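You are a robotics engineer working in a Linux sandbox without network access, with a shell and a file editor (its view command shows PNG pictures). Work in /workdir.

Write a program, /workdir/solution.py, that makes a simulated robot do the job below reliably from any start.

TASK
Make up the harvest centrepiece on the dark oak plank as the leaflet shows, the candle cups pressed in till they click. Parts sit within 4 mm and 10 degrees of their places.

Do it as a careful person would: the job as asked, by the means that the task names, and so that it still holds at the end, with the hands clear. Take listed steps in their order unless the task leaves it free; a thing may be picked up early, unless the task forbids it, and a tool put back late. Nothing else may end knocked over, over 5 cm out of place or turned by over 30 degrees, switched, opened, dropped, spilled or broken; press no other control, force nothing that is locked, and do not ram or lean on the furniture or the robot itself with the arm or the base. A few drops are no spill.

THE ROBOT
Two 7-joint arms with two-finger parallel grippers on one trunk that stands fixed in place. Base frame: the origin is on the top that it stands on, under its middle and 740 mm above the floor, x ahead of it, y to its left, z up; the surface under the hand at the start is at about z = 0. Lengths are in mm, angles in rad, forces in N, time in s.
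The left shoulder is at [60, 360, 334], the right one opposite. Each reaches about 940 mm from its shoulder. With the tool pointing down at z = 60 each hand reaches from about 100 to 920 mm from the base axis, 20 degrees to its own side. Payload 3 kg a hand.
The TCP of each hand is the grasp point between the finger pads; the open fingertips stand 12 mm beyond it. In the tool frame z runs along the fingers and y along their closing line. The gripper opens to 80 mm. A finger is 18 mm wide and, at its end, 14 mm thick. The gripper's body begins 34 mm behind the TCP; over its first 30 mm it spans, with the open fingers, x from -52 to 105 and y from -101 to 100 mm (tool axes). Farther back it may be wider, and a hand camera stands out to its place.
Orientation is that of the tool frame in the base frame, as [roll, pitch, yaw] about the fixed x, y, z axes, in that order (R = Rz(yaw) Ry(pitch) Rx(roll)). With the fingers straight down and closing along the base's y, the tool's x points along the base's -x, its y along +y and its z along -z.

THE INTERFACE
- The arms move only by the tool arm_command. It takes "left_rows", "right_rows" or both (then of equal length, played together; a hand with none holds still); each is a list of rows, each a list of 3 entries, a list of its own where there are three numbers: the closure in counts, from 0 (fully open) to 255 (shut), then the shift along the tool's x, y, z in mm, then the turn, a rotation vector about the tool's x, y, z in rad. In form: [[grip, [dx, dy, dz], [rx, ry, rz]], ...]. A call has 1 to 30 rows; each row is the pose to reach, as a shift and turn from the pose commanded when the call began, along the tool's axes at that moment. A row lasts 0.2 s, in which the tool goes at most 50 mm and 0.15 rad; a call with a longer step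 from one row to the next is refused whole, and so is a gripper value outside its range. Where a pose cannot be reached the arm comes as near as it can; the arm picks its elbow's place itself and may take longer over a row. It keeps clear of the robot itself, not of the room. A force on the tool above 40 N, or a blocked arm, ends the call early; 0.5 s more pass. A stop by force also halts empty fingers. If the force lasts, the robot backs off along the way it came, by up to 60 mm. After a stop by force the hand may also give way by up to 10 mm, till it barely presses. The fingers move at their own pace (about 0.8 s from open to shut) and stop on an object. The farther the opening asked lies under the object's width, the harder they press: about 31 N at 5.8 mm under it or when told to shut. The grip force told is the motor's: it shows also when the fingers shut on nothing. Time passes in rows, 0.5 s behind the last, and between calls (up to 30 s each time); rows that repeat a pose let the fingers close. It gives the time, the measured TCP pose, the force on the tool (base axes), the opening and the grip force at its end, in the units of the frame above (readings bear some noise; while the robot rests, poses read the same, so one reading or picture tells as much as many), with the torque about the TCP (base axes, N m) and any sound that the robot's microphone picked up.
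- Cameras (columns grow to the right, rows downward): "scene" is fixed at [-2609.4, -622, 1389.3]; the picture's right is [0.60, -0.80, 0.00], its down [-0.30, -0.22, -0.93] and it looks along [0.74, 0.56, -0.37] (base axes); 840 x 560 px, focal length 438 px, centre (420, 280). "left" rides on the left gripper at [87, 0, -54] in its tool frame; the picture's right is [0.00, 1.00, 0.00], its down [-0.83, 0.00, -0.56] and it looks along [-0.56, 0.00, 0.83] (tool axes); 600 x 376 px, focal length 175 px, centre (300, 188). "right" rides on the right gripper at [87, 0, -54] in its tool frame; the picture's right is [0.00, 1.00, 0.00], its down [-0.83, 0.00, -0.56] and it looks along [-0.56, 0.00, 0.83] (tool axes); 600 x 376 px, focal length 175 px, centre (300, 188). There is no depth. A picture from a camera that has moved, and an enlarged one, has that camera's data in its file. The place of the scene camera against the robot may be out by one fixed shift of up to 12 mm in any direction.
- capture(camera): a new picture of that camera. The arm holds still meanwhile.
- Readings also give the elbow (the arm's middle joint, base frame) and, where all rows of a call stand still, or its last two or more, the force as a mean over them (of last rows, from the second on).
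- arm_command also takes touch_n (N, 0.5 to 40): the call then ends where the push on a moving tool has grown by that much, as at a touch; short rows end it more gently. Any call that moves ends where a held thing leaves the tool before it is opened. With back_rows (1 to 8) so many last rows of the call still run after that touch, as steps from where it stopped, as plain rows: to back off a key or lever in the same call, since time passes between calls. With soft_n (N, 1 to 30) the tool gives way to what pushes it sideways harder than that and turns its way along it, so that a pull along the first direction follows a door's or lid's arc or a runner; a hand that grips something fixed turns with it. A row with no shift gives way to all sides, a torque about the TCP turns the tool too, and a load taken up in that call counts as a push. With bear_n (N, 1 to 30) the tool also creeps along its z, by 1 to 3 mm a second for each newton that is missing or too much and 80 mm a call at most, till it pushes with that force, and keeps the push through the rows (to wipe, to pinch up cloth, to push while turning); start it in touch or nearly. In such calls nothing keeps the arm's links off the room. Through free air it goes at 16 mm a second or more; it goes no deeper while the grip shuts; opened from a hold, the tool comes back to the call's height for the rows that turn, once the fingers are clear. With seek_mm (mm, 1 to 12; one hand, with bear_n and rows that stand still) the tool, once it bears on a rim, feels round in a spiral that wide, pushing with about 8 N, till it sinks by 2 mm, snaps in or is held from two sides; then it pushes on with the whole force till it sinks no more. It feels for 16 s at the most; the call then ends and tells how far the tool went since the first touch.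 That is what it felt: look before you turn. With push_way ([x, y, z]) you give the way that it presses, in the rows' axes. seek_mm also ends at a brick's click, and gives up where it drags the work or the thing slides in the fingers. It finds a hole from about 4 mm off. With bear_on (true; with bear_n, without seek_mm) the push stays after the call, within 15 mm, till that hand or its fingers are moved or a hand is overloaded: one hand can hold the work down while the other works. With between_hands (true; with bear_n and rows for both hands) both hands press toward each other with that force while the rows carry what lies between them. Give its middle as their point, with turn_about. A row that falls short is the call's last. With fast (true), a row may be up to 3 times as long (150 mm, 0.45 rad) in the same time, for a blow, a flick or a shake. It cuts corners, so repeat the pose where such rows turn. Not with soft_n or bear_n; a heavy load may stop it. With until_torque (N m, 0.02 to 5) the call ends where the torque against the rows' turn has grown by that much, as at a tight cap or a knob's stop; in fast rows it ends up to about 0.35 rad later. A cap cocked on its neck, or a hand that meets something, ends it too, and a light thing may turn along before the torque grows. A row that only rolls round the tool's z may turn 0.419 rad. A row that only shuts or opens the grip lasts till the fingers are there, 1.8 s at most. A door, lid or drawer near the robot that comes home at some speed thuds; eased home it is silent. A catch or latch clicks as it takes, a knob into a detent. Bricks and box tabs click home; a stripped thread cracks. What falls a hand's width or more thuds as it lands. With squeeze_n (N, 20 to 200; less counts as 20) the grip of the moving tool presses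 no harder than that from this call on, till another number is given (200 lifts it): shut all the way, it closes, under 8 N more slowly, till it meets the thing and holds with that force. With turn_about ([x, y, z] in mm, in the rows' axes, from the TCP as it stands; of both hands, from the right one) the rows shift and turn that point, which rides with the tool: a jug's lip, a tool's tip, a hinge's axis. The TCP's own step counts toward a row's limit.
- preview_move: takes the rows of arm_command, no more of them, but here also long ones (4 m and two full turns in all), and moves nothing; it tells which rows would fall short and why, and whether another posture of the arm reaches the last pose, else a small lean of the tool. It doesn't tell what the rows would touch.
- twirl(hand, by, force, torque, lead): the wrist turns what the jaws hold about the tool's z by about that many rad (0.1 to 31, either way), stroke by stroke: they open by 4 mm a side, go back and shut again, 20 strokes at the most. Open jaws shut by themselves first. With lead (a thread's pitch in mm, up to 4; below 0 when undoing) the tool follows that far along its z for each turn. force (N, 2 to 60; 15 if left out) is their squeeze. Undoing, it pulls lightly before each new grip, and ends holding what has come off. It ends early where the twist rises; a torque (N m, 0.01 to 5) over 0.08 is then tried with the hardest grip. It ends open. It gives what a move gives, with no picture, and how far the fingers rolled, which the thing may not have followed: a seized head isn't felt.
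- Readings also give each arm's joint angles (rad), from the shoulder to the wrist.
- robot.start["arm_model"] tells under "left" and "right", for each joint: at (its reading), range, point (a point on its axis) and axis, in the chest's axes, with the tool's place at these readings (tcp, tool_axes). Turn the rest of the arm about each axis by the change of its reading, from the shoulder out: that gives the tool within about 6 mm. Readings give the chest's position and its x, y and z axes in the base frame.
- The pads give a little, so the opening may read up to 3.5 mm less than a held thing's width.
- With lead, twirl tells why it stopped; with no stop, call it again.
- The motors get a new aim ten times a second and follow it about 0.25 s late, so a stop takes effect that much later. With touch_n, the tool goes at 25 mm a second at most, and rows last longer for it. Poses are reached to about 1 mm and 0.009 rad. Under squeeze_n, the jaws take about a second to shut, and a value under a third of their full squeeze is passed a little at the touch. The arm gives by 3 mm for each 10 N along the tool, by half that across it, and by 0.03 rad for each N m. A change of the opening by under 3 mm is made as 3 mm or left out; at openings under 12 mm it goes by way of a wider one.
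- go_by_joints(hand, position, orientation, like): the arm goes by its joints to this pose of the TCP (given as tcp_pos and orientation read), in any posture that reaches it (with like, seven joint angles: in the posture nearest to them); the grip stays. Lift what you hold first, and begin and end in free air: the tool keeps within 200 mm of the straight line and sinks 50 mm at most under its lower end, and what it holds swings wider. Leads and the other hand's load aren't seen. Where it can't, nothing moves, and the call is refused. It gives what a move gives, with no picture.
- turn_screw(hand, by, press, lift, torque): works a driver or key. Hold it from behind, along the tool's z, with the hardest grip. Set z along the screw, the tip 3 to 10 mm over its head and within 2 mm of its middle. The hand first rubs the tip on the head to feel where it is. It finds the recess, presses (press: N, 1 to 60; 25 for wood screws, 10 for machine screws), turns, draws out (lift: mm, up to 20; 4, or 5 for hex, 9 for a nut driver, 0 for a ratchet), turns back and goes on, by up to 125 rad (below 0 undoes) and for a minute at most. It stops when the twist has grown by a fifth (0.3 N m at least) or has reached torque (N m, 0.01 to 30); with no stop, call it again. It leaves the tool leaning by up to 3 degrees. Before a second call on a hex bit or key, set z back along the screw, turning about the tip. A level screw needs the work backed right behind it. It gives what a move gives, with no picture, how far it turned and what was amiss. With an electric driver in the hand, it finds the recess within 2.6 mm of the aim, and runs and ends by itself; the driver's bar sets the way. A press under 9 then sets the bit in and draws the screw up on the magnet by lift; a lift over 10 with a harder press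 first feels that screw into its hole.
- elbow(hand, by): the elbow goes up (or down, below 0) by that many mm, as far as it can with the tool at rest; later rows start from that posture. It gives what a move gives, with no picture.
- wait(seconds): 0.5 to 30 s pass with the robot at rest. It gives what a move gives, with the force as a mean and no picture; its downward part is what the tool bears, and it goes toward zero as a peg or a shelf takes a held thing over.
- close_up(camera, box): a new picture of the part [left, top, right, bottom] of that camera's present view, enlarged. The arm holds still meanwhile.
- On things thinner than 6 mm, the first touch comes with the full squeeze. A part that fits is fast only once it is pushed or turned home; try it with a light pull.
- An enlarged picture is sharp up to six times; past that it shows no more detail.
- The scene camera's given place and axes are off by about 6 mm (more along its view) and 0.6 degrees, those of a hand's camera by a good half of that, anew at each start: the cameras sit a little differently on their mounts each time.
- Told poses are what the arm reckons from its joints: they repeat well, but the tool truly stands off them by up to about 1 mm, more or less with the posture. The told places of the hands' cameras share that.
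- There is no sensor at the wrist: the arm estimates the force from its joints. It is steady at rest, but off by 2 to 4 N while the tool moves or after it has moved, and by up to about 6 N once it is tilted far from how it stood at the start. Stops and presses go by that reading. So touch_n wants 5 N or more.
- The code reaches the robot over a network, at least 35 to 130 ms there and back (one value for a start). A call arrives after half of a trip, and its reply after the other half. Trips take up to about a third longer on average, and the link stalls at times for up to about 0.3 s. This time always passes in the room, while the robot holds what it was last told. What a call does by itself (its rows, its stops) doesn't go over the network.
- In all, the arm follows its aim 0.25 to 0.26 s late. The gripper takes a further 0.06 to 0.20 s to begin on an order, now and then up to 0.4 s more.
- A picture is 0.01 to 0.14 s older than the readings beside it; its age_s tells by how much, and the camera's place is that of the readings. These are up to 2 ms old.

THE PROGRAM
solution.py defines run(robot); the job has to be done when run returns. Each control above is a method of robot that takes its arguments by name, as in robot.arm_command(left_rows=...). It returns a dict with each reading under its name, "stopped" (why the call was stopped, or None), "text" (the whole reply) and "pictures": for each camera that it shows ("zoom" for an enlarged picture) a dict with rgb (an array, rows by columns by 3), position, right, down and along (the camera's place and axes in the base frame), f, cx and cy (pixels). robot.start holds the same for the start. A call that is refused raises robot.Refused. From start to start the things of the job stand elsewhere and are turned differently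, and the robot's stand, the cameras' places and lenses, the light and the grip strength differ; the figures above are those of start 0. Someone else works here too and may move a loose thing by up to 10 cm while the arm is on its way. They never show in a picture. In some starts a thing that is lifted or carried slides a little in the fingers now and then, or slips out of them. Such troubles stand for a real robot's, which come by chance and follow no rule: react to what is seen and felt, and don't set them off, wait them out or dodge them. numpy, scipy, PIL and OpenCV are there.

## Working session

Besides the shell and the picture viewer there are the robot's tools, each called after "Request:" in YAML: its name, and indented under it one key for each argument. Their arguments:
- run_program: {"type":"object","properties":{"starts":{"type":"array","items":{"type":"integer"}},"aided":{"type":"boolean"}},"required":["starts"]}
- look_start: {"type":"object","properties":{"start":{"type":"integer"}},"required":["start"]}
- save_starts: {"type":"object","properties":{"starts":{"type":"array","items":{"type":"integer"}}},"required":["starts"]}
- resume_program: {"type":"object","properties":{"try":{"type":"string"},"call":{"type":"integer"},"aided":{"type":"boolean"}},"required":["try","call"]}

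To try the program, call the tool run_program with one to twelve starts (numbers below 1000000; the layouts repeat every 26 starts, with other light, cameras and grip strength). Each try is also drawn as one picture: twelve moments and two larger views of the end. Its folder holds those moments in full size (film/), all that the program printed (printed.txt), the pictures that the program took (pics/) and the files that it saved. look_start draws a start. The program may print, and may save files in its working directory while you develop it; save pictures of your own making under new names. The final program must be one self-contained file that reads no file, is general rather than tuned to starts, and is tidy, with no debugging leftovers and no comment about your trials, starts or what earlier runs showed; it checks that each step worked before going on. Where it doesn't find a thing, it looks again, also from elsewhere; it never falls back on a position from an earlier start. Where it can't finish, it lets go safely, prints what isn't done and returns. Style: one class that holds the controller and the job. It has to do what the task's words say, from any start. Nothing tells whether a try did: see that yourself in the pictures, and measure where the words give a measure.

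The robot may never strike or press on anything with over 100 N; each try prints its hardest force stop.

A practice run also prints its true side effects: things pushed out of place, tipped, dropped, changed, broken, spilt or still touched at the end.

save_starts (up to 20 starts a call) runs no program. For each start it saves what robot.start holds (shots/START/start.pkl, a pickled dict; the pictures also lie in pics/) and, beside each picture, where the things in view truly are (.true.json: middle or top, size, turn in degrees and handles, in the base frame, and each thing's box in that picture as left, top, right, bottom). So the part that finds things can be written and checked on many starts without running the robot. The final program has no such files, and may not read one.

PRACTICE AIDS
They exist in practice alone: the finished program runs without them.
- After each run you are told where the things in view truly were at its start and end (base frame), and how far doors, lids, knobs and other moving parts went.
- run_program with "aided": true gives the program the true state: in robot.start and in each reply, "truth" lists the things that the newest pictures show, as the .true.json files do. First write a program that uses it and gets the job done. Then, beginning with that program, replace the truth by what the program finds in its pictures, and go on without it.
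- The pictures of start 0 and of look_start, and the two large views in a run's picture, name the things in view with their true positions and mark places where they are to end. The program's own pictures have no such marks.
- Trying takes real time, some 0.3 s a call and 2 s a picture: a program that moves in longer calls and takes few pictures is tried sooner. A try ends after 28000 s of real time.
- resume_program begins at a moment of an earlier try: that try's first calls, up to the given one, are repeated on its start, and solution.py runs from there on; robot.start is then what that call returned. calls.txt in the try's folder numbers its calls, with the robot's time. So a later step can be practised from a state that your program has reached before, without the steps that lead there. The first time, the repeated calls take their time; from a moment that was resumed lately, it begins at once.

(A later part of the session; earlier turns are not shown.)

```bash
cd /workdir && cat src/40_motion.py src/35_grasp.py src/20_things.py
```

```text
# ---------------------------------------------------------------- the controller and the job

MOST_GOES = 12  # at one part


class Setback(Exception):
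    """A step that did not work out."""


class Centrepiece:
    def __init__(self, robot):
        self.robot = robot
        self.state = robot.start
        self.random = np.random.default_rng(0)
        self.grip = {hand: 0 for hand in HANDS}
        self.held = {hand: None for hand in HANDS}
        self.mount = {hand: np.zeros(6) for hand in HANDS}
        self.failed = {hand: [] for hand in HANDS}
        self.tint = {}
        self.boards = {}
        self.leaflet = None
        self.span = (-1000.0, 1000.0)
        self.in_doubt = True
        self.loose = []
        self.placed = {}
        self.vain_looks = []

    # ------------------------------------------------------------ readings and plain moves

    def pose(self, hand):
        return (np.array(self.state[hand + "_tcp_pos"], float),
                Rotation.from_euler("xyz", self.state[hand + "_orientation"]).as_matrix())

    def joints(self, hand):
        return np.array(self.state[hand + "_joint angles"], float)

    def opening(self, hand):
        return self.state[hand + "_opening"]

    def force(self, hand):
        return np.array(self.state.get(hand + "_mean force", self.state[hand + "_ft_force"]), float)

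    def shift(self, hand, by, step=20.0, rest=0, spin=np.zeros(3), **options):
        """Move the tool in a straight line; tell whether it went all the way."""
        p, R = self.pose(hand)
        count = int(np.clip(np.ceil(max(norm(by) / step, norm(spin) / 0.05)), 1, 30 - rest))
        rows = [[self.grip[hand], (R.T @ by * share).tolist(), (R.T @ spin * share).tolist()]
                for share in np.minimum(1, np.arange(1, count + rest + 1) / count)]
        self.state = self.robot.arm_command(**{hand + "_rows": rows}, **options)
        if self.state["stopped"] or "heard" in self.state: dbg("  shift", hand, by, self.state["stopped"], self.state.get("heard"), self.force(hand))  #DBG
        if not self.state["stopped"] and norm(self.pose(hand)[0] - p - by) > 4 and norm(by) > 12: T = carried(self.tool_balls(hand), *self.pose(hand)); dbg("SHORT", hand, by, self.pose(hand)[0] - p - by, "own", gap_between(T, link_balls(hand, self.joints(hand))[:9]), "other", gap_between(T, self.arm_balls(OTHER[hand])), gap_between(link_balls(hand, self.joints(hand))[6:], self.arm_balls(OTHER[hand])), "plinth", float(clearance(T, PLINTHS)), "mast", float(clearance(T, MAST)), "joint", joint_room(self.joints(hand)).min())  #DBG
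        return not self.state["stopped"] and norm(self.pose(hand)[0] - p - by) < 3

    def feel_to(self, hand, p, step):
        """Move the tool to a point, but not past a touch that recurs at one place; tell whether it got there."""
        for _ in range(4):
            before = self.pose(hand)[0]
            if self.shift(hand, p - before, step=step, touch_n=7):
                break
            self.check_hold(hand)
            if norm(self.pose(hand)[0] - before) < 2:
                break
            step = min(step, 1.5)
        return norm(self.pose(hand)[0] - p) < 3

    def home_in(self, hand, p, R, within=0.45):
        """Correct the tool's pose till its reading agrees with the one wanted."""
        for _ in range(6):
            at, axes = self.pose(hand)
            spin = Rotation.from_matrix(R @ axes.T).as_rotvec()
            spin *= norm(spin) > within / 50
            if norm(p - at) < within and not spin.any():
                break
            self.shift(hand, (p - at) * (1 if norm(p - at) > 1.5 else 0.6), step=8, rest=1, spin=spin)
            if self.state["stopped"]:
                return False
        return norm(self.pose(hand)[0] - p) < within + 1.5

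    def set_jaws(self, hand, opening, rest=0, **options):
        self.grip[hand] = int(round(255 * (1 - np.clip(opening / 80, 0, 1))))
        self.shift(hand, np.zeros(3), rest=rest, **options)

    # ------------------------------------------------------------ keeping clear

    def parts(self):
        return self.loose + list(self.placed.values())

    def obstacles(self, without=None):
        solids = [BENCH, WALL, *MAST, *PLINTHS]
        solids += [board_solid(name, place) for name, place in self.boards.items()]
        if self.leaflet is not None:
            solids += leaflet_solids(self.leaflet)
        return solids + [body for part in self.parts() if part is not without for body in part_solids(part)]

    def tool_balls(self, hand):
        balls = [PALM, finger_balls(self.opening(hand))[::3]]
        if self.held[hand]:
            balls.append(part_balls(self.held[hand]))
        return np.vstack(balls)

    def arm_balls(self, hand, laden=True):
        q = self.joints(hand)
        tool = self.tool_balls(hand) if laden else np.vstack([PALM, finger_balls(self.opening(hand)) + (0, 0, 0, 1.5)])
        return np.vstack([link_balls(hand, q), carried(tool, *self.pose(hand))])

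    def room(self, hand, q, solids, other, with_tool=True):
        """The least gap that postures leave to the things and, beyond the robot's own margins, to the robot."""
        links, other = link_balls(hand, q), other[other[:, 3] > 7]
        trunk, arm = links[..., :9, :], links[..., 6:, :]
        tool = carried(self.tool_balls(hand), *joint_frames(hand, q)[-1])
        return np.minimum.reduce([
            clearance(arm, solids), clearance(tool, solids if with_tool else []),
            clearance(links[..., 6:15, :], MAST, 90) - 28, clearance(tool, MAST) - 5,
            gap_between(arm, other) - 32, gap_between(tool, other) - 12,
            gap_between(links[..., 19:, :], trunk) - 10, gap_between(tool, trunk) - 28,
            gap_between(tool, links[..., 15:19, :]) + 15, 300 * (q[..., 1] + 1.05)])

    def best_posture(self, hand, p, R, onward=None, need=25.0, solids=None):
        """An easy posture for a tool pose in free air, from which a straight move may go onward; else None."""
        q = postures(hand, p, R)
        solids, other = solids or self.obstacles(), self.arm_balls(OTHER[hand])
        failures = sum(norm(p - at) < 40 and norm(R - axes) < 0.5 for at, axes in self.failed[hand])
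        cost = awkwardness(q) + 0.2 * norm(q - self.joints(hand), axis=1) + 4 * failures
        order = np.argsort(cost)[:60:1 + min(len(q) // 20, 3)]
        order = order[self.room(hand, q[order], solids, other) > need] if len(q) else order
        q, cost = q[order], cost[order]
        if onward is not None and len(q):
            end, miss = follow(hand, q, onward)
            gap = self.room(hand, end, solids, other, with_tool=False)
            free = (miss < 2) & (joint_room(end).min(-1) > 0.06) & (gap > 5)
            q, cost = q[free], (cost + strain(end) + np.maximum(40 - gap, 0) / 25)[free]
        return SimpleNamespace(hand=hand, q=q[cost.argmin()], cost=cost.min()) if len(q) else None

    def route(self, hand, goal, margin):
        """Postures that lead to the goal by free, straight joint moves (two trees grown together)."""
        start, solids, other = self.joints(hand), self.obstacles(), self.arm_balls(OTHER[hand])
        ends = np.array([start, goal])
        end_room = self.room(hand, ends, solids, other)

        def advance(a, b):
            q = np.linspace(a, b, int(np.abs(b - a).max() / 0.04) + 2)
            need = np.minimum(margin, (end_room - 3 + 25 * norm(q[:, None] - ends, axis=2)).min(1))
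            blocked = np.flatnonzero(self.room(hand, q, solids, other) < need)
            return (q[max(blocked[0] - 2, 0)], False) if len(blocked) else (b, True)

        def grow(tree, target):
            branch = min(tree, key=lambda way: norm(way[-1] - target))
            q, arrived = advance(branch[-1], target)
            if arrived or norm(q - branch[-1]) > 0.1:
                branch = branch + [q]
                tree.append(branch)
            return branch, arrived

        if advance(start, goal)[1]:
            return [goal]
        trees = [[[start]], [[goal]]]
        raised = np.vstack([follow(hand, ends, lift * Z)[0] for lift in (50, 110, 180)])
        for k in range(400):
            around = self.random.dirichlet((1, 1, 1, 1)) @ np.vstack([ends, raised[-2:]])
            sample = raised[k] if k < len(raised) else around + self.random.normal(size=7) * min(0.15 + k / 150, 1)
            out, _ = grow(trees[k % 2], np.clip(sample, LIMITS[:, 0] + 0.2, LIMITS[:, 1] - 0.2))
            back, joined = grow(trees[1 - k % 2], out[-1])
            if joined:
                way = (out + back[-2::-1])[::-1 if k % 2 else 1]
                short, i = [], 0
                while i < len(way) - 1:
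                    i = next(j for j in range(len(way) - 1, i, -1) if j == i + 1 or advance(way[i], way[j])[1])
                    short.append(way[i])
                return short
        return None

    def swing(self, hand, goal):
        """One straight joint move, in pieces short enough for the robot to take as they are."""
        q = np.linspace(self.joints(hand), goal, 21)
        path, axes = joint_frames(hand, q)[-1]
        bulge = norm(path - np.linspace(path[0], path[-1], 21), axis=1).max()
        if bulge < 150 and path[:, 2].min() > min(path[0, 2], path[-1, 2]) - 35:
            try:
                self.state = self.robot.go_by_joints(hand=hand, position=path[-1].tolist(),
                                                     orientation=roll_pitch_yaw(axes[-1]), like=goal.tolist())
                if self.state["stopped"] or norm(np.array(self.state[hand + "_elbow"]) - joint_frames(hand, goal)[3][0]) > 20 or "heard" in self.state: dbg("SWING", hand, self.state["stopped"], self.state.get("heard"), goal, self.joints(hand) - goal)  #DBG
                return not self.state["stopped"] and norm(self.pose(hand)[0] - path[-1]) < 5
            except self.robot.Refused:
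                if norm(path[-1] - path[0]) < 40 and np.abs(q[-1] - q[0]).max() < 0.4:
                    dbg("REFUSED", hand, sys.exc_info()[1], q[0], goal)  #DBG
                    return False
        return self.swing(hand, q[10]) and self.swing(hand, goal)

    def travel(self, hand, goal):
        """Take the arm to a posture through free air; tell whether it got there."""
        if np.abs(self.joints(hand) - goal).max() < 0.004:
            return True
        for margin in (35, 50, 20):
            way = self.route(hand, goal, margin)
            if not way: dbg("NO ROUTE", hand, margin, self.joints(hand), goal)  #DBG
            arrived = bool(way) and all(self.swing(hand, q) for q in way)
            self.check_hold(hand)
            if arrived:
                return True
        self.failed[hand].append(joint_frames(hand, goal)[-1])
        return False

    def park(self, hand):
        return np.abs(self.joints(hand) - REST).max() < 0.1 or self.travel(hand, REST)

    def check_hold(self, hand):
        part = self.held[hand]
        if part and self.opening(hand) < 0.4 * part.width:
            self.held[hand] = None
            raise Setback(f"the {part.sort.name} is not in the fingers")

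# ---------------------------------------------------------------- ways to hold a part

def upright(sort, tip):
    return SimpleNamespace(sort=sort, tip=np.asarray(tip, float), axis=Z)


def holds(sort, grip):
    """Poses of a part in the tool's frame for one way to hold it, each with a cost."""
    width, heights, skews = grip
    found = []
    for height, back, pitch, skew in itertools.product(heights, (0, 3, 6, 8.5), range(-176, 177, 8), skews):
        R = rot(0, np.radians(skew)) @ tool_axes(0, pitch)
        p = height * Z - back * R[:, 2]
        hold = seen_from(upright(sort, (0, 0, 0)), p, R)
        solids = part_solids(hold)
        firm = [body for body, (colour, _) in zip(solids, sort.pieces) if colour != "heather"]
        if clearance(PALM, solids) > 4 and clearance(finger_balls(width + 4), firm) > 1:
            hold.width = width
            hold.cost = (back / 8) ** 2 + (skew / 22) ** 2 + max(p[2] + 3 - sort.length, 3 - p[2], 0) / 1.5
            found.append(hold)
    return found


def way_out(R, sideways):
    """The direction in which open fingers leave what lies between them: the steepest, or along the fingers."""
    return -R[..., 2] if sideways else unit(Z - R[..., 2:, 1] * R[..., :, 1])


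def tool_poses(holds, part, solids, letting_go, matching=None):
    """All free tool poses at which a part at that pose lies in the fingers as one of the holds says.

    Each has its hold's number, the fingers' opening, the way up from it, and a cost for each hand."""
    spins = frame_along(part.axis) @ rot(2, np.radians(np.arange(0, 360, 10)))
    R = (spins @ np.array([frame_along(hold.axis).T for hold in holds])[:, None]).reshape(-1, 3, 3)
    number = np.arange(len(R)) // len(spins)
    p = part.tip - np.einsum("nij,nj->ni", R, np.array([hold.tip for hold in holds])[number])
    ways = SimpleNamespace(p=p, R=R, number=number, gap=np.full(len(R), 30.0))
    sideways = part.axis[2] > 0.5 and holds[0].width < 20

    def keep(chosen):
        vars(ways).update({name: values[chosen] for name, values in vars(ways).items()})

    def swept_gap(balls, lengths):
        if not len(ways.p):
            return ways.gap
        shifts = [k * (Z if letting_go else way_out(ways.R, sideways)) for k in lengths]
        shifts += [-k * ways.R[:, :, 2] for k in (20, 45) if letting_go]
        gap = np.min([clearance(carried(balls, ways.p + shift, ways.R), solids[1:], 30) for shift in shifts], 0)
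        return np.where(clearance(carried(balls, ways.p, ways.R), [BENCH]) > 1.2, np.minimum(gap, ways.gap), 0)

    keep((R[:, 2, 2] < -0.2) & (np.abs(R[:, 2, 1]) < 0.75))
    if matching:
        keep(np.isin(ways.number, matching.number[np.minimum(*matching.cost.values()) < 25]))
    plays = (12, 6) if letting_go else (18, 6)
    keep(swept_gap(finger_balls(holds[0].width + plays[-1])[::4], (0,)) > 1)
    ways.gap = swept_gap(PALM + (0, 0, 0, 3), (0, 25, 55))
    keep(ways.gap > 1)
    gaps = [swept_gap(finger_balls(holds[0].width + play), (0, 20)) for play in plays]
    tight = np.array([np.where(gap > 1, 9 / (np.abs(gap) + 1) + 6 / play, np.inf) for gap, play in zip(gaps, plays)])
    ways.opening = holds[0].width + np.array(plays)[tight.argmin(0)]
    ways.risk = tight.min(0) + 0.6 * (degrees_between(ways.R[:, :, 2], -Z) / 45) ** 2 + 2 * ways.R[:, 2, 1] ** 2
    keep(ways.risk < np.inf)
    ways.up = 85 * (Z + 0 * ways.p if letting_go else way_out(ways.R, sideways))
    _, first, ways.twin = np.unique(np.rint(ways.R * 50).astype(int).reshape(-1, 9), True, True, axis=0)
    ways.cost = {hand: ways.risk + least_awkwardness(hand, (ways.p + ways.up)[first], ways.R[first])[ways.twin] + 0.5
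                 for hand in HANDS}
    ways.solids, ways.checked = solids, {}
    return ways


def cheapest(ways, hand, count):
    """For each hold, the least cost of its tool poses."""
    least = np.full(count, np.inf)
    np.minimum.at(least, ways.number, ways.cost[hand])
    return least


def cost_of(plan):
    return plan.cost if plan else np.inf


def resting_tilts(sort):
    """The tilts at which a part rests on the bench, first the one with its tip down."""
    tilts = np.radians(np.arange(35, 91))
    lowest = (np.outer(np.cos(tilts), sort.points[:, 2]) - np.outer(np.sin(tilts), sort.points[:, 0])).argmin(1)
    tilt = min([*tilts[sort.points[lowest, 2] > 10], np.pi / 2]) + {"gourd": 0.1, "posy": -0.05}.get(sort.family, 0)
    return [tilt] + {"cup": [1.85], "gourd": [1.6]}.get(sort.family, [])


def resting_poses(sort, spot, tilt):
    for around in np.radians((0, 90, -90, 180, 45, -135, -45, 135)):
        axis = rot(2, around) @ rot(1, tilt) @ Z
        tip = spot - 0.55 * sort.length * axis
        yield SimpleNamespace(sort=sort, axis=axis, tip=tip + Z * (1 - part_points(sort, tip, axis)[:, 2].min()))


# ---------------------------------------------------------------- the kit

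BOARDS = {"plank": (340, 120, 45), "gourd block": (224, 144, 34), "candle block": (216, 130, 34)}
HOLES = np.array([(x, 28, 45) for x in (-130, -65, 0, 65, 130)] + [(x, -30, 45) for x in (-125, -41.67, 41.67, 125)])
HOLE_RADII = (6.1, 6.8, 6.1, 6.8, 6.1, 3.2, 3.2, 3.2, 3.2)
CANDLE_SOCKETS = np.array([(x, 35, 8) for x in (-75, 0, 75)])
LEAFLET_LEAN = 0.47
LEAFLET_CORNERS = [(x, y, z) for x, z in ((0, 0), (134, 265), (193, 0)) for y in (-210, 210)]


def sort_of_part(name, pieces, middle, grips, mouth, seat):
    """A turned shape, measured up its axis from the tip that goes into the plank.

    pieces: (colour, [(height, radius), ...]), each convex, in their order from the tip
    middle: the height of the bulk
    grips: (width, heights, skews in degrees) of the ways to hold it, the proper way first
    mouth, seat: the tip's level above the bench where it enters and where it is home
    """
    spin = np.linspace(0, 2 * np.pi, 20, endpoint=False)
    hulls = [np.array([(r * np.cos(a), r * np.sin(a), s) for s, r in profile for a in spin]) for _, profile in pieces]
    ends = np.cumsum([0] + [len(hull) for hull in hulls])
    return SimpleNamespace(name=name, family=name.split()[-1], pieces=pieces, middle=middle, grips=grips,
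                           mouth=mouth, seat=seat, length=pieces[-1][1][-1][0], points=np.vstack(hulls),
                           spans=[slice(a, b) for a, b in zip(ends, ends[1:])])


def gourd(colour, radius, top, length, fullness):
    middle, half = (22 + top) / 2, (top - 22) / 2
    body = [(middle + half * k, radius * (0.3 + 0.7 * (1 - abs(k) ** fullness) ** (1 / fullness)))
            for k in np.sin(np.linspace(-np.pi / 2, np.pi / 2, 9))]
    pieces = [("pick", [(0, 1.2), (4.5, 2.75), (22, 2.75)]), (colour, body), ("stalk", [(top, 3.2), (length, 2.0)])]
    grips = [(2 * radius, [middle], [0]), (2 * radius, [middle], [20, -20, 38, -38]), (5.5, [9, 12], [0])]
    return sort_of_part(colour + " gourd", pieces, middle, grips, 45, 23)


def candle(name, colour, length):
    pieces = [(colour, [(0, 8.5), (3, 10.5), (length - 16, 10.5), (length - 4, 4)])]
    grips = [(21, [length - 28, length - 42], [0]), (21, np.linspace(20, length - 56, 4), [0])]
    return sort_of_part(name, pieces, length / 2, grips, 71, 51)


CUP = sort_of_part("candle cup", [("brass", [(0, 4.7), (2, 5.8), (16, 5.8)]),
                                  ("brass", [(16, 19), (18, 21), (19.5, 21)]),
                                  ("brass", [(19.5, 14), (42, 14.4)])],
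                   28, [(28, [33, 35, 37], [0]), (28, [39], [0]), (11.6, [3, 6], [0])], 45, 29)
POSY = sort_of_part("heather posy", [("tube", [(0, 3), (5, 6.2), (48, 6.2)]), ("tube", [(48, 7.5), (55, 7.5)]),
                                     ("heather", [(55, 5), (85, 13), (110, 15), (122, 12)])],
                    28, [(15, [40, 48], [0]), (12.4, [14, 22, 30], [0])], 45, 20.5)
TALL, SHORT = candle("tall candle", "cream", 150), candle("short candle", "red", 110)
GOURDS = [gourd("white", 23, 49.5, 60, 2.2), gourd("orange", 23.3, 47, 57, 2.2),
          gourd("green", 22, 62, 69, 2.2), gourd("striped", 23, 54, 62, 2.2)]

# The leaflet's steps: which sort of part goes to which of the plank's holes.
STEPS = [[(CUP, 0), (CUP, 2), (CUP, 4)], [(POSY, 1), (POSY, 3)], [(TALL, 2), (SHORT, 0), (SHORT, 4)],
         list(zip(GOURDS, (5, 6, 7, 8)))]


def middle_of(part):
    return part.tip + part.sort.middle * part.axis


def socket_level(part):
    """The level below which a loose part is hidden, as a candle is in its block."""
    return BOARDS["candle block"][2] if part.sort.family == "candle" and part.axis[2] > 0.95 else -np.inf


def moved(part, p, R):
    """A part given in a frame, in the base frame."""
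    return SimpleNamespace(sort=part.sort, tip=p + R @ part.tip, axis=R @ part.axis)


def seen_from(part, p, R):
    return moved(part, -R.T @ p, R.T)


def part_points(sort, tip, axis):
    return sort.points @ frame_along(axis).T + tip


def part_solids(part):
    solids = []
    for _, profile in part.sort.pieces:
        low, high, radius = profile[0][0], profile[-1][0], max(r for _, r in profile)
        half = (radius, (high - low) / 2)
        solids.append(solid(part.tip + part.axis * (low + high) / 2, half, frame_along(part.axis),
                            0.85 * min(half) * (len(profile) > 4)))
    return solids


def part_balls(part):
    heights, radii = np.array([ring for _, profile in part.sort.pieces for ring in profile]).T
    along = np.arange(4, part.sort.length, 14)
    return np.column_stack([part.tip + np.outer(along, part.axis), np.interp(along, heights, radii) + 1])


def on_board(place, points):
    return np.asarray(points, float) @ rot(2, place[2]).T + (place[0], place[1], 0)


def board_solid(name, place):
    half = np.array(BOARDS[name]) / 2
    return solid((place[0], place[1], half[2]), half, rot(2, place[2]))


def leaflet_solids(place):
    axes = rot(2, place[2]) @ rot(1, LEAFLET_LEAN)
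    return [solid(on_board(place, (0, 0, 0)) + axes @ (10, 0, 148), (12, 213, 150), axes),
            solid(on_board(place, (160, 0, 130)), (40, 213, 130), rot(2, place[2]))]


def corners(box):
    half = box.half[[0, -2, -1]] + box.rounding
    return box.centre + (np.array(list(itertools.product((-1, 1), repeat=3))) * half) @ box.axes.T
```

```bash
cd /workdir && cat src/50_look.py src/32_parts.py
```

```text
    # ------------------------------------------------------------ taking pictures

    def picture(self, hand, box=CLEAR_VIEW):
        shot = self.robot.close_up(camera=hand, box=[float(v) for v in box])["pictures"]["zoom"]
        axes = np.column_stack([shot["right"], shot["down"], shot["along"]])
        colours, other = hues(shot["rgb"]), self.arm_balls(OTHER[hand], laden=False)
        fingers = carried(finger_balls(self.opening(OTHER[hand])), *self.pose(OTHER[hand]))[:, None]
        tint = self.tint.setdefault(hand, np.median(colours, (1, 2), keepdims=True))
        view = SimpleNamespace(hand=hand, rgb=shot["rgb"], hues=colours - tint, likeness={}, plain=None,
                               f=shot["f"], centre=np.array([shot["cx"], shot["cy"]]) - 0.5,
                               told=(np.array(shot["position"], float), Rotation.from_matrix(axes).as_matrix()),
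                               robot=np.vstack([link_balls(hand, self.joints(hand)), other[:-len(fingers)]]),
                               fingers=(fingers[..., :3] + (fingers[..., 3:] + 1) * directions(12)).reshape(2, -1, 3))
        self.shots = view.n = getattr(self, "shots", 0) + 1  #DBG
        return self.inform(view)

    def inform(self, view):
        """Give a picture what is known by now of its camera and of the large things."""
        view.boards = [corners(board_solid(name, place)) for name, place in self.boards.items()]
        view.furniture = [*view.fingers, *map(corners, MAST + PLINTHS[2::4] + PLINTHS[3::4])]
        if self.leaflet is not None:
            view.furniture.append(on_board(self.leaflet, LEAFLET_CORNERS))
        view.span, view.foreign = self.span, None
        return remount(view, self.mount[view.hand])

    def picture_of(self, hand, points, border):
        """An enlarged picture of the points and so many mm around them, once the arm is at rest."""
        self.state = self.robot.wait(seconds=0.5)
        camera = camera_on(*self.pose(hand))
        pixels = project(camera, np.atleast_2d(points)[:, None] + border * np.vstack([camera.R.T, -camera.R.T]))
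        low, high = pixels.min((0, 1)), pixels.max((0, 1))
        half = PICTURE / 2 * np.clip(((high - low) / PICTURE).max(), 1 / 6, 1)
        middle = np.clip((low + high) / 2, half, PICTURE - half)
        return self.picture(hand, np.concatenate([middle - half, middle + half]))

    def camera_posture(self, hand, target, eye, yaws=range(-150, 181, 30)):
        """A posture with the hand's camera at the eye point and the target in the clear part of its picture."""
        R = np.array([tool_axes(yaw, pitch) for yaw in yaws for pitch in (-60, -45, -22, 0, 25)])
        p = eye - R @ CAMERA_AT
        cost = least_awkwardness(hand, p, R) + degrees_between(R[:, :, 0], self.pose(hand)[1][:, 0]) / 300
        order = [k for k in np.argsort(cost) if cost[k] < 4 and in_clear_view(camera_on(p[k], R[k]), target, 45)]
        found = (self.best_posture(hand, p[k], R[k]) for k in order[:8])
        return next((posture for posture in found if posture and posture.cost < 5), None)

    def hidden(self, hand, eyes, points, solids):
        """The share of the points that the other arm and the solids hide from each eye point."""
        along = np.linspace(0.03, 1, 45)[:, None] ** 1.5
        rays = points[:, None] + along * (eyes[:, None, None] - points[:, None])
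        rays = np.concatenate([rays, np.full(rays.shape[:-1] + (1,), 1.5)], -1)
        arm = self.arm_balls(OTHER[hand], laden=False)
        blocked = (clearance(rays, solids) < 0) | np.array([gap_between(bundle, arm) < 0 for bundle in rays])
        return blocked.mean(1)

    def look_around(self, hand, points, border, count, heights, without=None, earlier=()):
        """Pictures of the points from several sides, from about these angles above the level."""
        target = points.mean(0)
        ways = np.array([rot(2, np.radians(around)) @ rot(1, -np.radians(up)) @ X
                         for up in heights for around in range(0, 360, 20)] * 3)
        ranges = np.repeat((290, 220, 380), len(ways) // 3)
        eyes = target + ways * ranges[:, None]
        own = 6 * self.hidden(hand, eyes, points, self.obstacles(without)[2:]) + self.random.uniform(0, 0.3, len(eyes))
        own += np.abs(np.degrees(np.arcsin(ways[:, 2])) - heights[0]) / 20 + np.abs(ranges - 280) / 200
        views = list(earlier)
        while len(views) < count:
            cost = own + sum(np.maximum(62 - degrees_between(ways, view.p - target), 0) ** 3 / 7000 for view in views)
            if cost.min() > 5:
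                break
            k = np.where(cost <= 5, cost + norm(eyes - self.pose(hand)[0], axis=1) / 600, np.inf).argmin()
            own[k] = np.inf
            posture = self.camera_posture(hand, target, eyes[k])
            if posture and self.travel(hand, posture.q):
                views.append(self.picture_of(hand, points, border))
        return views

    def look_with_either(self, points, border, count, heights, without=None):
        """As look_around, with the hand that reaches better and if need be with the other too."""
        views = []
        for hand in sorted(HANDS, key=lambda hand: abs(norm((points.mean(0) - shoulder(hand))[:2]) - 400)):
            if len(views) < count and self.park(OTHER[hand]):
                views = self.look_around(hand, points, border, count, heights, without, views)
        return views

    # ------------------------------------------------------------ finding the things

    def survey(self):
        """Pictures of the whole bench from above; each camera's first one shows mostly its bare top."""
        views = []
        for hand in HANDS:
            self.park(OTHER[hand])
            aside = self.random.uniform(-40, 40, 3) * (1, 1, 0) * (hand in self.tint)
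            for x, y in ((290, 110), (430, 220), (430, 520), (290, 580)):
                R = tool_axes(0, -20)
                posture = self.best_posture(hand, (x, SIDE[hand] * y, 480) + aside - R @ CAMERA_AT, R)
                if posture and self.travel(hand, posture.q):
                    views.append(self.picture(hand))
        if len(views) < 5:
            raise Setback("the cameras cannot be brought over the bench")
        return views

    def free_holes(self):
        return [k for k in range(len(HOLES)) if not any(hole == k for _, hole in self.placed)]

    def move_plank(self, place):
        """Note a new place of the plank, and with it of what is mounted on it."""
        if "plank" in self.boards:
            old = self.boards["plank"]
            R = rot(2, place[2] - old[2])
            p = on_board(place, (0, 0, 0)) - R @ on_board(old, (0, 0, 0))
            self.placed = {key: moved(part, p, R) for key, part in self.placed.items()}
        self.boards["plank"] = np.array(place)

    def sight_holes(self, views, reach):
        holes = on_board(self.boards["plank"], HOLES)
        sightings = [(view, k, find_hole(view, holes[k], HOLE_RADII[k], reach))
                     for view in views for k in self.free_holes()]
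        return [sighting for sighting in sightings if sighting[2] is not None]

    def calibrate(self):
        """Find how the cameras sit on the hands, from the plank's holes seen from all sides."""
        views, holes = [], on_board(self.boards["plank"], HOLES)
        for hand in HANDS:
            self.park(OTHER[hand])
            side = SIDE[hand]
            for yaw, eye in ((80 * side, (60, -130 * side, 270)), (0, (-20, 0, 300)),
                             (-80 * side, (60, 130 * side, 270)), (-150 * side, (170, 40 * side, 270))):
                posture = self.camera_posture(hand, holes.mean(0), holes.mean(0) + eye, (yaw - 20, yaw, yaw + 20))
                if posture and self.travel(hand, posture.q):
                    views.append(self.picture_of(hand, holes, 20))
        sightings = self.sight_holes(views, 18)
        if min(sum(view.hand == hand for view, _, _ in sightings) for hand in HANDS) < 12:
            raise Setback("the plank's holes are not to be seen")

        def misses(x):
            for view in views:
                remount(view, x[3:9] if view.hand == "left" else x[9:])
            return np.concatenate([hole_misses(sightings, x[:3]), x[3:] * np.tile(np.repeat((0.08, 50), 3), 2)])

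        fit = least_squares(misses, np.concatenate([self.boards["plank"], np.zeros(12)]), loss="soft_l1", x_scale="jac")
        dbg("calib", len(views), len(sightings), fit.fun.std(), fit.x[:3], fit.x[3:6], fit.x[9:12])  #DBG
        self.move_plank(fit.x[:3])
        self.mount = {"left": fit.x[3:9], "right": fit.x[9:]}

    def anchor(self, views, reach=7):
        """Make the plank's place and these pictures agree on its holes; tell whether any were seen."""
        sightings, old = self.sight_holes(views, reach), self.boards["plank"]
        eyes = [view.p for view in views]

        def misses(x):
            for view, eye, error in zip(views, eyes, x[3:].reshape(-1, 3)):
                view.p = eye + error
            return np.concatenate([hole_misses(sightings, old + x[:3]), x[:3] * (0.2, 0.2, 30), 0.3 * x[3:]])

        if sightings:
            fit = least_squares(misses, np.zeros(3 + 3 * len(views)), loss="soft_l1", x_scale="jac")
            misses(fit.x)
            self.move_plank(old + fit.x[:3])
            dbg("  anchor", [(v.n, [k for w, k, _ in sightings if w is v]) for v in views], fit.x[:2], np.degrees(fit.x[2]), fit.x[3:], "max", abs(fit.fun).max())  #DBG
        else: dbg("  anchor NONE", [v.n for v in views])  #DBG
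        return bool(sightings)

    def find_boards(self, views, xs, ys):
        plank = find_board(views, "plank", xs, ys, [])
        if plank is None:
            raise Setback("the plank is not to be seen")
        if self.placed:
            self.move_plank(max(half_turns(plank), key=lambda place: np.cos(place[2] - self.boards["plank"][2])))
        else:
            self.move_plank(max(half_turns(plank), key=lambda place: hole_darkness(views, place)))
        taken, blocks = [board_solid("plank", plank)], []
        for _ in range(2):
            block = find_board(views, "candle block", xs, ys, taken)
            if block is None:
                raise Setback("a block is not to be seen")
            taken.append(board_solid("gourd block", block))
            blocks += half_turns(block)
        if "candle block" in self.boards:
            sockets = on_board(self.boards["candle block"], CANDLE_SOCKETS)
            candles = min(blocks, key=lambda place: norm(on_board(place, CANDLE_SOCKETS) - sockets))
        else:
            candles = max(blocks, key=lambda place: candle_redness(views, place))
        gourds = max(blocks, key=lambda place: norm(place[:2] - candles[:2]))
        self.boards.update({"candle block": candles, "gourd block": fit_board(views, "gourd block", gourds)})
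        self.leaflet = find_leaflet(views)
        for view in views:
            self.inform(view)

    def wanted(self, sort):
        """How many parts of a sort have yet to be found."""
        return (sum(needed is sort for step in STEPS for needed, _ in step)
                - sum(part.sort is sort for part in self.parts() + list(self.held.values()) if part))

    def candidates(self, sort, views, xs, ys):
        """Poses at which one more part of a sort may be, the likeliest first."""
        for home, socket in zip((TALL, SHORT, SHORT), on_board(self.boards["candle block"], CANDLE_SOCKETS)):
            if home is sort and all(norm(other.tip - socket) > 10 for other in self.loose):
                part = upright(sort, socket)
                part.fit = 0.15 + agreement(part, showing(views, middle_of(part)), socket_level(part))
                yield part
        for near in spot(sort, views, xs, ys, self.parts()):
            yield find_pose(sort, showing(views, near), near, 1.5, self.parts())

    def find_parts(self, views, xs, ys):
        """Note the loose parts; a place where a close look has found nothing is the last choice."""
        self.loose = []
        for sort in (SHORT, POSY, GOURDS[1], GOURDS[3], CUP, GOURDS[2], GOURDS[0], TALL):
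            for _ in range(self.wanted(sort)):
                found = []
                for part in self.candidates(sort, views, xs, ys):
                    part.trust = part.fit - 0.3 * sum(other is sort and norm(place - middle_of(part)) < 20
                                                      for other, place in self.vain_looks)
                    dbg("  spot", sort.name, middle_of(part), "tilt", degrees_between(part.axis, Z), "fit", part.fit, part.trust)  #DBG
                    found += [part] * bool(part.fit > 0.1)
                    if part.trust > 0.25:
                        break
                self.loose += sorted(found, key=lambda part: -part.trust)[:1]

    def take_stock(self):
        """Look over the whole bench and note where everything is."""
        views = self.survey()
        dbg("stock", dump("survey", slim(views)))  #DBG
        self.span = bench_span(views)
        xs, ys = np.arange(-20.0, BENCH_DEPTH, 4), np.arange(*self.span, 4)
        self.find_boards(views, xs, ys)
        if not self.mount["left"].any():
            self.loose = [upright(TALL, socket) for socket in on_board(self.boards["candle block"], CANDLE_SOCKETS)]
            self.calibrate()
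            self.find_boards([self.inform(view) for view in views], xs, ys)
        self.anchor(views)
        self.find_parts(views, xs, ys)
        self.in_doubt = False

    def alike(self, part):
        return [other for other in self.parts() if other.sort is part.sort and other is not part]

    def examine(self, part):
        """Take a close look at how a loose part lies."""
        sort, near = part.sort, middle_of(part)
        standing = socket_level(part) > 0
        points = part.tip + np.outer(np.linspace(0.3 if standing else 0.1, 0.9, 5), part.axis * sort.length)
        views = self.look_with_either(points, 45, 3, (52, 68), part)
        if len(views) < 2:
            raise Setback(f"no camera gets a look at the {sort.name}")
        if standing:
            match = matcher(sort, views, near, 0.4, self.alike(part), socket_level(part))
            found = refine(sort, match, near, Z, 2, 14,
                           lambda tip, axis: 100 * abs(tip[2] - part.tip[2]) + 3 * degrees_between(axis, Z))
        else:
            found = find_pose(sort, views, near, known=self.alike(part))
        dbg("examine", sort.name, middle_of(found), middle_of(found) - near, "tilt", degrees_between(found.axis, Z), "fit", found.fit, dump("examine", (slim(views), found)))  #DBG
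        if found.fit < 0.25 or norm(middle_of(found) - near) > 25:
            self.vain_looks.append((sort, near))
            raise Setback(f"the {sort.name} is not where it was")
        part.tip, part.axis = found.tip, found.axis

# ---------------------------------------------------------------- seeing the parts

def directions(count):
    k = np.arange(count)
    height = 1 - 2 * k / (count - 1)
    return np.column_stack([np.sqrt(1 - height ** 2) * np.cos(2.39996 * k),
                            np.sqrt(1 - height ** 2) * np.sin(2.39996 * k), height])


def matcher(sort, views, near, detail, known=(), floor=-np.inf):
    """A function that tells how many mm² of the pictures speak for a part's pose, and how many it covers.

    What is below the floor sticks in a hole and doesn't show."""
    layers, aloft = [], near[2] > 55
    for view in views:
        scale = min(1.0, pixel_size(view, near) / detail)
        maps = {colour: cv2.resize(evidence(view, colour, known, aloft), None, fx=scale, fy=scale,
                                   interpolation=cv2.INTER_AREA) for colour in dict(sort.pieces)}
        layers.append((view, scale, [maps[colour] for colour, _ in sort.pieces], (pixel_size(view, near) / scale) ** 2))
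    weights = [{"pick": 3, "stalk": 1.5, "heather": 0.4 * (near[2] < 80)}.get(colour, 1) for colour, _ in sort.pieces]

    def match(tip, axis):
        points = np.maximum(part_points(sort, tip, axis), (-np.inf, -np.inf, floor))
        total = covered = 0.0
        for view, scale, maps, area in layers:
            pixels = (project(view, points) + 0.5) * scale - 0.5
            left, top, wide, high = cv2.boundingRect(pixels.astype(np.float32))
            window = np.s_[max(top, 0):max(top + high + 1, 0), max(left, 0):max(left + wide + 1, 0)]
            label = np.zeros(maps[0][window].shape, np.uint8)
            if not label.size:
                continue
            pixels -= max(left, 0), max(top, 0)
            for k in range(len(maps))[::1 if axis @ (view.p - near) > 0 else -1]:
                fill(label, pixels[sort.spans[k]], k + 1)
            for k, image in enumerate(maps):
                inside = image[window][label == k + 1]
                total += weights[k] * area * inside.sum()
                covered += weights[k] * area * inside.size
        return total / len(views), covered / len(views)

    return match


def showing(views, point):
    return [view for view in views if sample(view, view.hues[0], point[None, None])[1].all()]


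def agreement(part, views, floor):
    """From -1 to 1, how well the pictures show a part at its noted pose."""
    if not views:
        return 0.0
    total, covered = matcher(part.sort, views, middle_of(part), 0.8, floor=floor)(part.tip, part.axis)
    return total / max(covered, 1)


def offset_in(view, part):
    """How far to the side of its noted pose one picture shows a part, and how well it fits there."""
    match = matcher(part.sort, [view], middle_of(part), 0.7, floor=socket_level(part))
    across = frame_along(unit(middle_of(part) - view.p))[:, :2]
    aside = across @ climb(lambda x: match(part.tip + across @ x, part.axis)[0] - 5 * norm(x), (0, 0), (6, 6), 8)
    total, covered = match(part.tip + aside, part.axis)
    return norm(aside), total / max(covered, 1)


def refine(sort, match, middle, axis, spread, rounds, doubt=lambda tip, axis: 0):
    """The best pose near a guess; doubt(tip, axis) weighs against unlikely poses."""
    frame, lever = frame_along(axis), sort.length / 3

    def pose(x):
        along = unit(frame @ (x[3], x[4], lever))
        return middle + x[:3] - sort.middle * along, along

    tip, axis = pose(climb(lambda x: match(*pose(x))[0] - doubt(*pose(x)), np.zeros(5), [spread] * 5, rounds))
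    total, covered = match(tip, axis)
    return SimpleNamespace(sort=sort, tip=tip, axis=axis, score=total - doubt(tip, axis), fit=total / max(covered, 1))


def find_pose(sort, views, near, detail=0.4, known=()):
    """How a loose part lies, from pictures of it from several sides."""
    def doubt(tip, axis):
        lowest = part_points(sort, tip, axis)[:, 2].min()
        return 30 * max(-2 - lowest, lowest - 60, 0) + 8 * min(abs(lowest), 4)

    rough = matcher(sort, views, near, max(detail, 1.0), known)
    found = [SimpleNamespace(sort=sort, tip=near - sort.middle * Z, axis=Z, score=-np.inf)]
    for count, spread in ((100, 6), (350, 3)):
        middle, axes = middle_of(found[0]), directions(count)
        scores = np.array([rough(middle - sort.middle * axis, axis)[0] for axis in axes])
        for _ in range(4):
            axis = axes[scores.argmax()]
            scores[degrees_between(axes, axis) < 45] = -np.inf
            found += [refine(sort, rough, middle, way * axis, spread, 8, doubt) for way in (1, -1)]
        found.sort(key=lambda part: -part.score)
    fine = matcher(sort, views, near, detail, known)
    rival = next((part for part in found if degrees_between(part.axis, found[0].axis) > 30), found[0])
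    return max((refine(sort, fine, middle_of(part), part.axis, 1.5, 12, doubt) for part in (found[0], rival)),
               key=lambda part: part.score)


def spot(sort, views, xs, ys, known):
    """Places where the pictures agree on a patch of the part's colour, the clearest first."""
    colour, profile = next(piece for piece in sort.pieces if piece[1][-1][0] > sort.middle)
    radius = max(r for _, r in profile) / (xs[1] - xs[0])
    maps = [np.maximum(evidence(view, colour, known), 0) for view in views]
    levels = np.arange(8, 76, 9)
    votes = [overhead(views, maps, grid(xs, ys, z)) for z in levels]
    votes = np.array([cv2.GaussianBlur(vote, (0, 0), 0.5 * radius) - cv2.GaussianBlur(vote, (0, 0), 2.5 * radius)
                      for vote in votes])
    places = []
    while len(places) < 3 and votes.max() > 0.15:
        k, i, j = np.unravel_index(votes.argmax(), votes.shape)
        places.append(np.array([xs[i], ys[j], levels[k]], float))
        spot.last = getattr(spot, "last", [])[:len(places) - 1] + [votes.max()]  #DBG
        votes[:, norm(grid(xs - xs[i], ys - ys[j]), axis=-1) < 28] = 0
    return places
```

```bash
cd /workdir && sh dev/lg.sh 019_12 | grep -n "" | sed -n 1,400p | awk 'length<175' | grep -v "push\|check\|shut" | head -90
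```

```text
1:1 ===== candle cup 0 t 1.9 cpu 0.49
2:12 stock 1
3:examine candle cup [260.06 309.51 46.87] [0.28 -0.11 1.] tilt 3.71 fit 0.83 2
4:direct 0 R4/l28,24/a24/s0/h0.1/o18/w28
7:over R2/l24/a24/s0/h0.1/o12/w28 
8:measured candle cup [-0.11 -0.02 0.71] 0.48 fit 0.66 open 27.4 sep 131 3
9:shift right [-0. -0. -18.] TOUCH None [1.5 -2.2 -2.2]
11:229 ===== candle cup 2 t 205.5 cpu 38.46
12:examine candle cup [404.08 354.32 28.9] [1.01 0.13 0.85] tilt 0.99 fit 0.82 4
13:direct 0 L5/l33,32/a32/s0/h0.0/o18/w28
16:over L3/l32/a32/s0/h0.0/o12/w28 
17:measured candle cup [-0.33 -0.17 1.36] 1.77 fit 0.48 open 28.1 sep 54 5
18:shift left [-0. -0. -18.] TOUCH None [-2.9 1.4 -4.2]
20:308 ===== candle cup 4 t 299.0 cpu 43.84
21:examine candle cup [174.03 571.66 29.14] [0.26 -0.21 0.97] tilt 0.36 fit 0.77 6
22:direct 0 L3/l40,40/a40/s0/h0.0/o18/w28
25:over L2/l40/a40/s0/h0.0/o12/w28 
26:measured candle cup [-1.81 -0.35 -0.04] 0.97 fit 0.22 open 27.8 sep 72 7
27:shift left [-0. -0. -18.] TOUCH None [-2.2 0.3 2.1]
29:402 ===== heather posy 1 t 396.7 cpu 50.77
30:examine heather posy [179.79 61.21 9.53] [0.82 0.83 1.3] tilt 82.01 fit 0.59 8
31:direct 0 NONE
32:stopover 0 R13/l12,11/a88/s0/h1.1/o18/w15
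35:shift right [-0. -0. -10.] TOUCH None [3.3 -1. 3.2]
36:laid [128.7 19.68 6.05] 83.1 [3.3 -1. 3.2]
37:448 ===== heather posy 1 t 454.5 cpu 55.49
38:examine heather posy [155.5 16.68 9.28] [-1. -2.97 -0.13] tilt 82.18 fit 0.57 9
39:direct 0 L5/l28,56/a56/s0/h1.1/o18/w15
41:shift left [0.98 8.86 -54.17] TOUCH None [-0.3 0.7 -0.5]
43:over L4/l56/a56/s0/h1.1/o12/w15 
44:measured heather posy [-8.39 4.66 5.54] 6.38 fit 0.38 open 15.0 sep 70 10
45:measured heather posy [6.03 -3.88 -6.07] 6.64 fit 0.7 open 15.0 sep 70 11
47:verify heather posy [2.02 1.79 2.53] 6.19 fit 0.38 12
48:562 ===== heather posy 3 t 599.9 cpu 67.86
49:examine heather posy [394.83 -357.41 9.51] [-0.74 -0. 0.54] tilt 82.32 fit 0.6 13
50:direct 0 R4/l34,48/a48/s0/h0.6/o18/w15
53:over R3/l48/a48/s0/h0.6/o12/w15 
54:measured heather posy [-0.15 -3.6 -0.53] 2.96 fit 0.48 open 15.2 sep 53 14
56:verify heather posy [-2.02 0.78 3.73] 2.95 fit 0.6 15
57:642 ===== tall candle 2 t 707.4 cpu 72.86
58:examine tall candle [324.95 500.78 82.95] [-0.68 0.2 -0.05] tilt 1.87 fit 0.55 16
59:direct 0 L2/l31,32/a-32/s0/h0.0/o18/w21
62:over L2/l32/a-32/s0/h0.0/o12/w21 
63:measured tall candle [-0.4 0.81 -2.7] 0.4 fit 0.5 open 20.7 sep 55 17
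65:verify tall candle [0.42 -0.48 0.65] 1.0 fit 0.58 18
66:722 ===== short candle 0 t 802.2 cpu 80.8
67:examine short candle [328.18 351.8 63.01] [-1.22 1.16 0.01] tilt 0.4 fit 0.94 19
68:direct 0 R4/l32,32/a-32/s0/h0.0/o18/w21
71:over R2/l32/a-32/s0/h0.0/o12/w21 
72:REFUSED right it found no way there; nothing moved [1. 0.15 0.48 2.31 0.64 0.74 -1.35] [1.16 0.08 0.39 2.37 0.92 0.51 -1.69]
73:REFUSED right it found no way there; nothing moved [1. 0.15 0.48 2.31 0.64 0.74 -1.35] [1.16 0.08 0.39 2.37 0.92 0.51 -1.69]
74:REFUSED right it found no way there; nothing moved [1. 0.15 0.48 2.31 0.64 0.74 -1.35] [1.16 0.08 0.39 2.37 0.92 0.51 -1.69]
75:774 SETBACK the right arm finds no way
76:774 ===== short candle 0 t 864.2 cpu 88.06
77:shift right [0. 0. -107.57] TOUCH None [1. -2.8 -0.4]
78:shift right [-0.4 -0.3 -45.57] TOUCH None [2.3 -3. 0.8]
79:laid [51.87 143.1 57.06] 16.95 [2.3 -3. 0.8]
80:shift right [0. 0. 0.] None thud [2.34 -2.72 1.76]
81:shift right [20.52 -4.6 39.79] None thud [1.1 -1.3 -2.1]
82:812 stock 20
83:examine short candle [326.8 426.2 63.] [-0.91 0.25 0.] tilt 0.24 fit 0.94 21
84:direct 0 R4/l32,32/a-32/s0/h0.0/o18/w21
87:over R2/l32/a-32/s0/h0.0/o12/w21 
88:NO ROUTE right 35 [0.66 1.12 0.85 1.22 -0.5 0.66 -0.59] [0.26 0.3 1.17 2.46 -1.04 0.07 0.61]
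89:measured short candle [-0.72 -1.03 -0.03] 0.38 fit 0.71 open 20.7 sep 57 22
91:NO ROUTE right 35 [0.04 0.24 1.35 2.56 -0.96 0.02 0.54] [0.24 -0.74 1.64 2.22 0.65 0.67 0.49]
92:NO ROUTE right 50 [0.04 0.24 1.35 2.56 -0.96 0.02 0.54] [0.24 -0.74 1.64 2.22 0.65 0.67 0.49]
93:verify short candle [-0.12 -1.67 3.28] 0.27 fit 0.86 23
94:972 ===== short candle 4 t 1066.0 cpu 134.11
95:972 SETBACK no short candle is to be seen
96:972 ===== short candle 4 t 1066.0 cpu 134.11
97:989 stock 24
98:1003 SETBACK no short candle is to be seen
99:1003 ===== short candle 4 t 1090.3 cpu 146.14
100:1025 stock 25
101:1038 SETBACK no short candle is to be seen
102:1038 ===== short candle 4 t 1122.7 cpu 158.15
103:1059 stock 26
104:1080 SETBACK no short candle is to be seen
105:1080 ===== short candle 4 t 1155.9 cpu 171.42
106:1102 stock 27
107:1116 SETBACK no short candle is to be seen
108:1116 ===== short candle 4 t 1192.0 cpu 184.73
109:1139 stock 28
110:1151 SETBACK no short candle is to be seen
111:1151 ===== short candle 4 t 1228.0 cpu 197.39
112:1174 stock 29
113:1190 SETBACK no short candle is to be seen
114:1190 ===== short candle 4 t 1263.2 cpu 209.74
115:1213 stock 30
```

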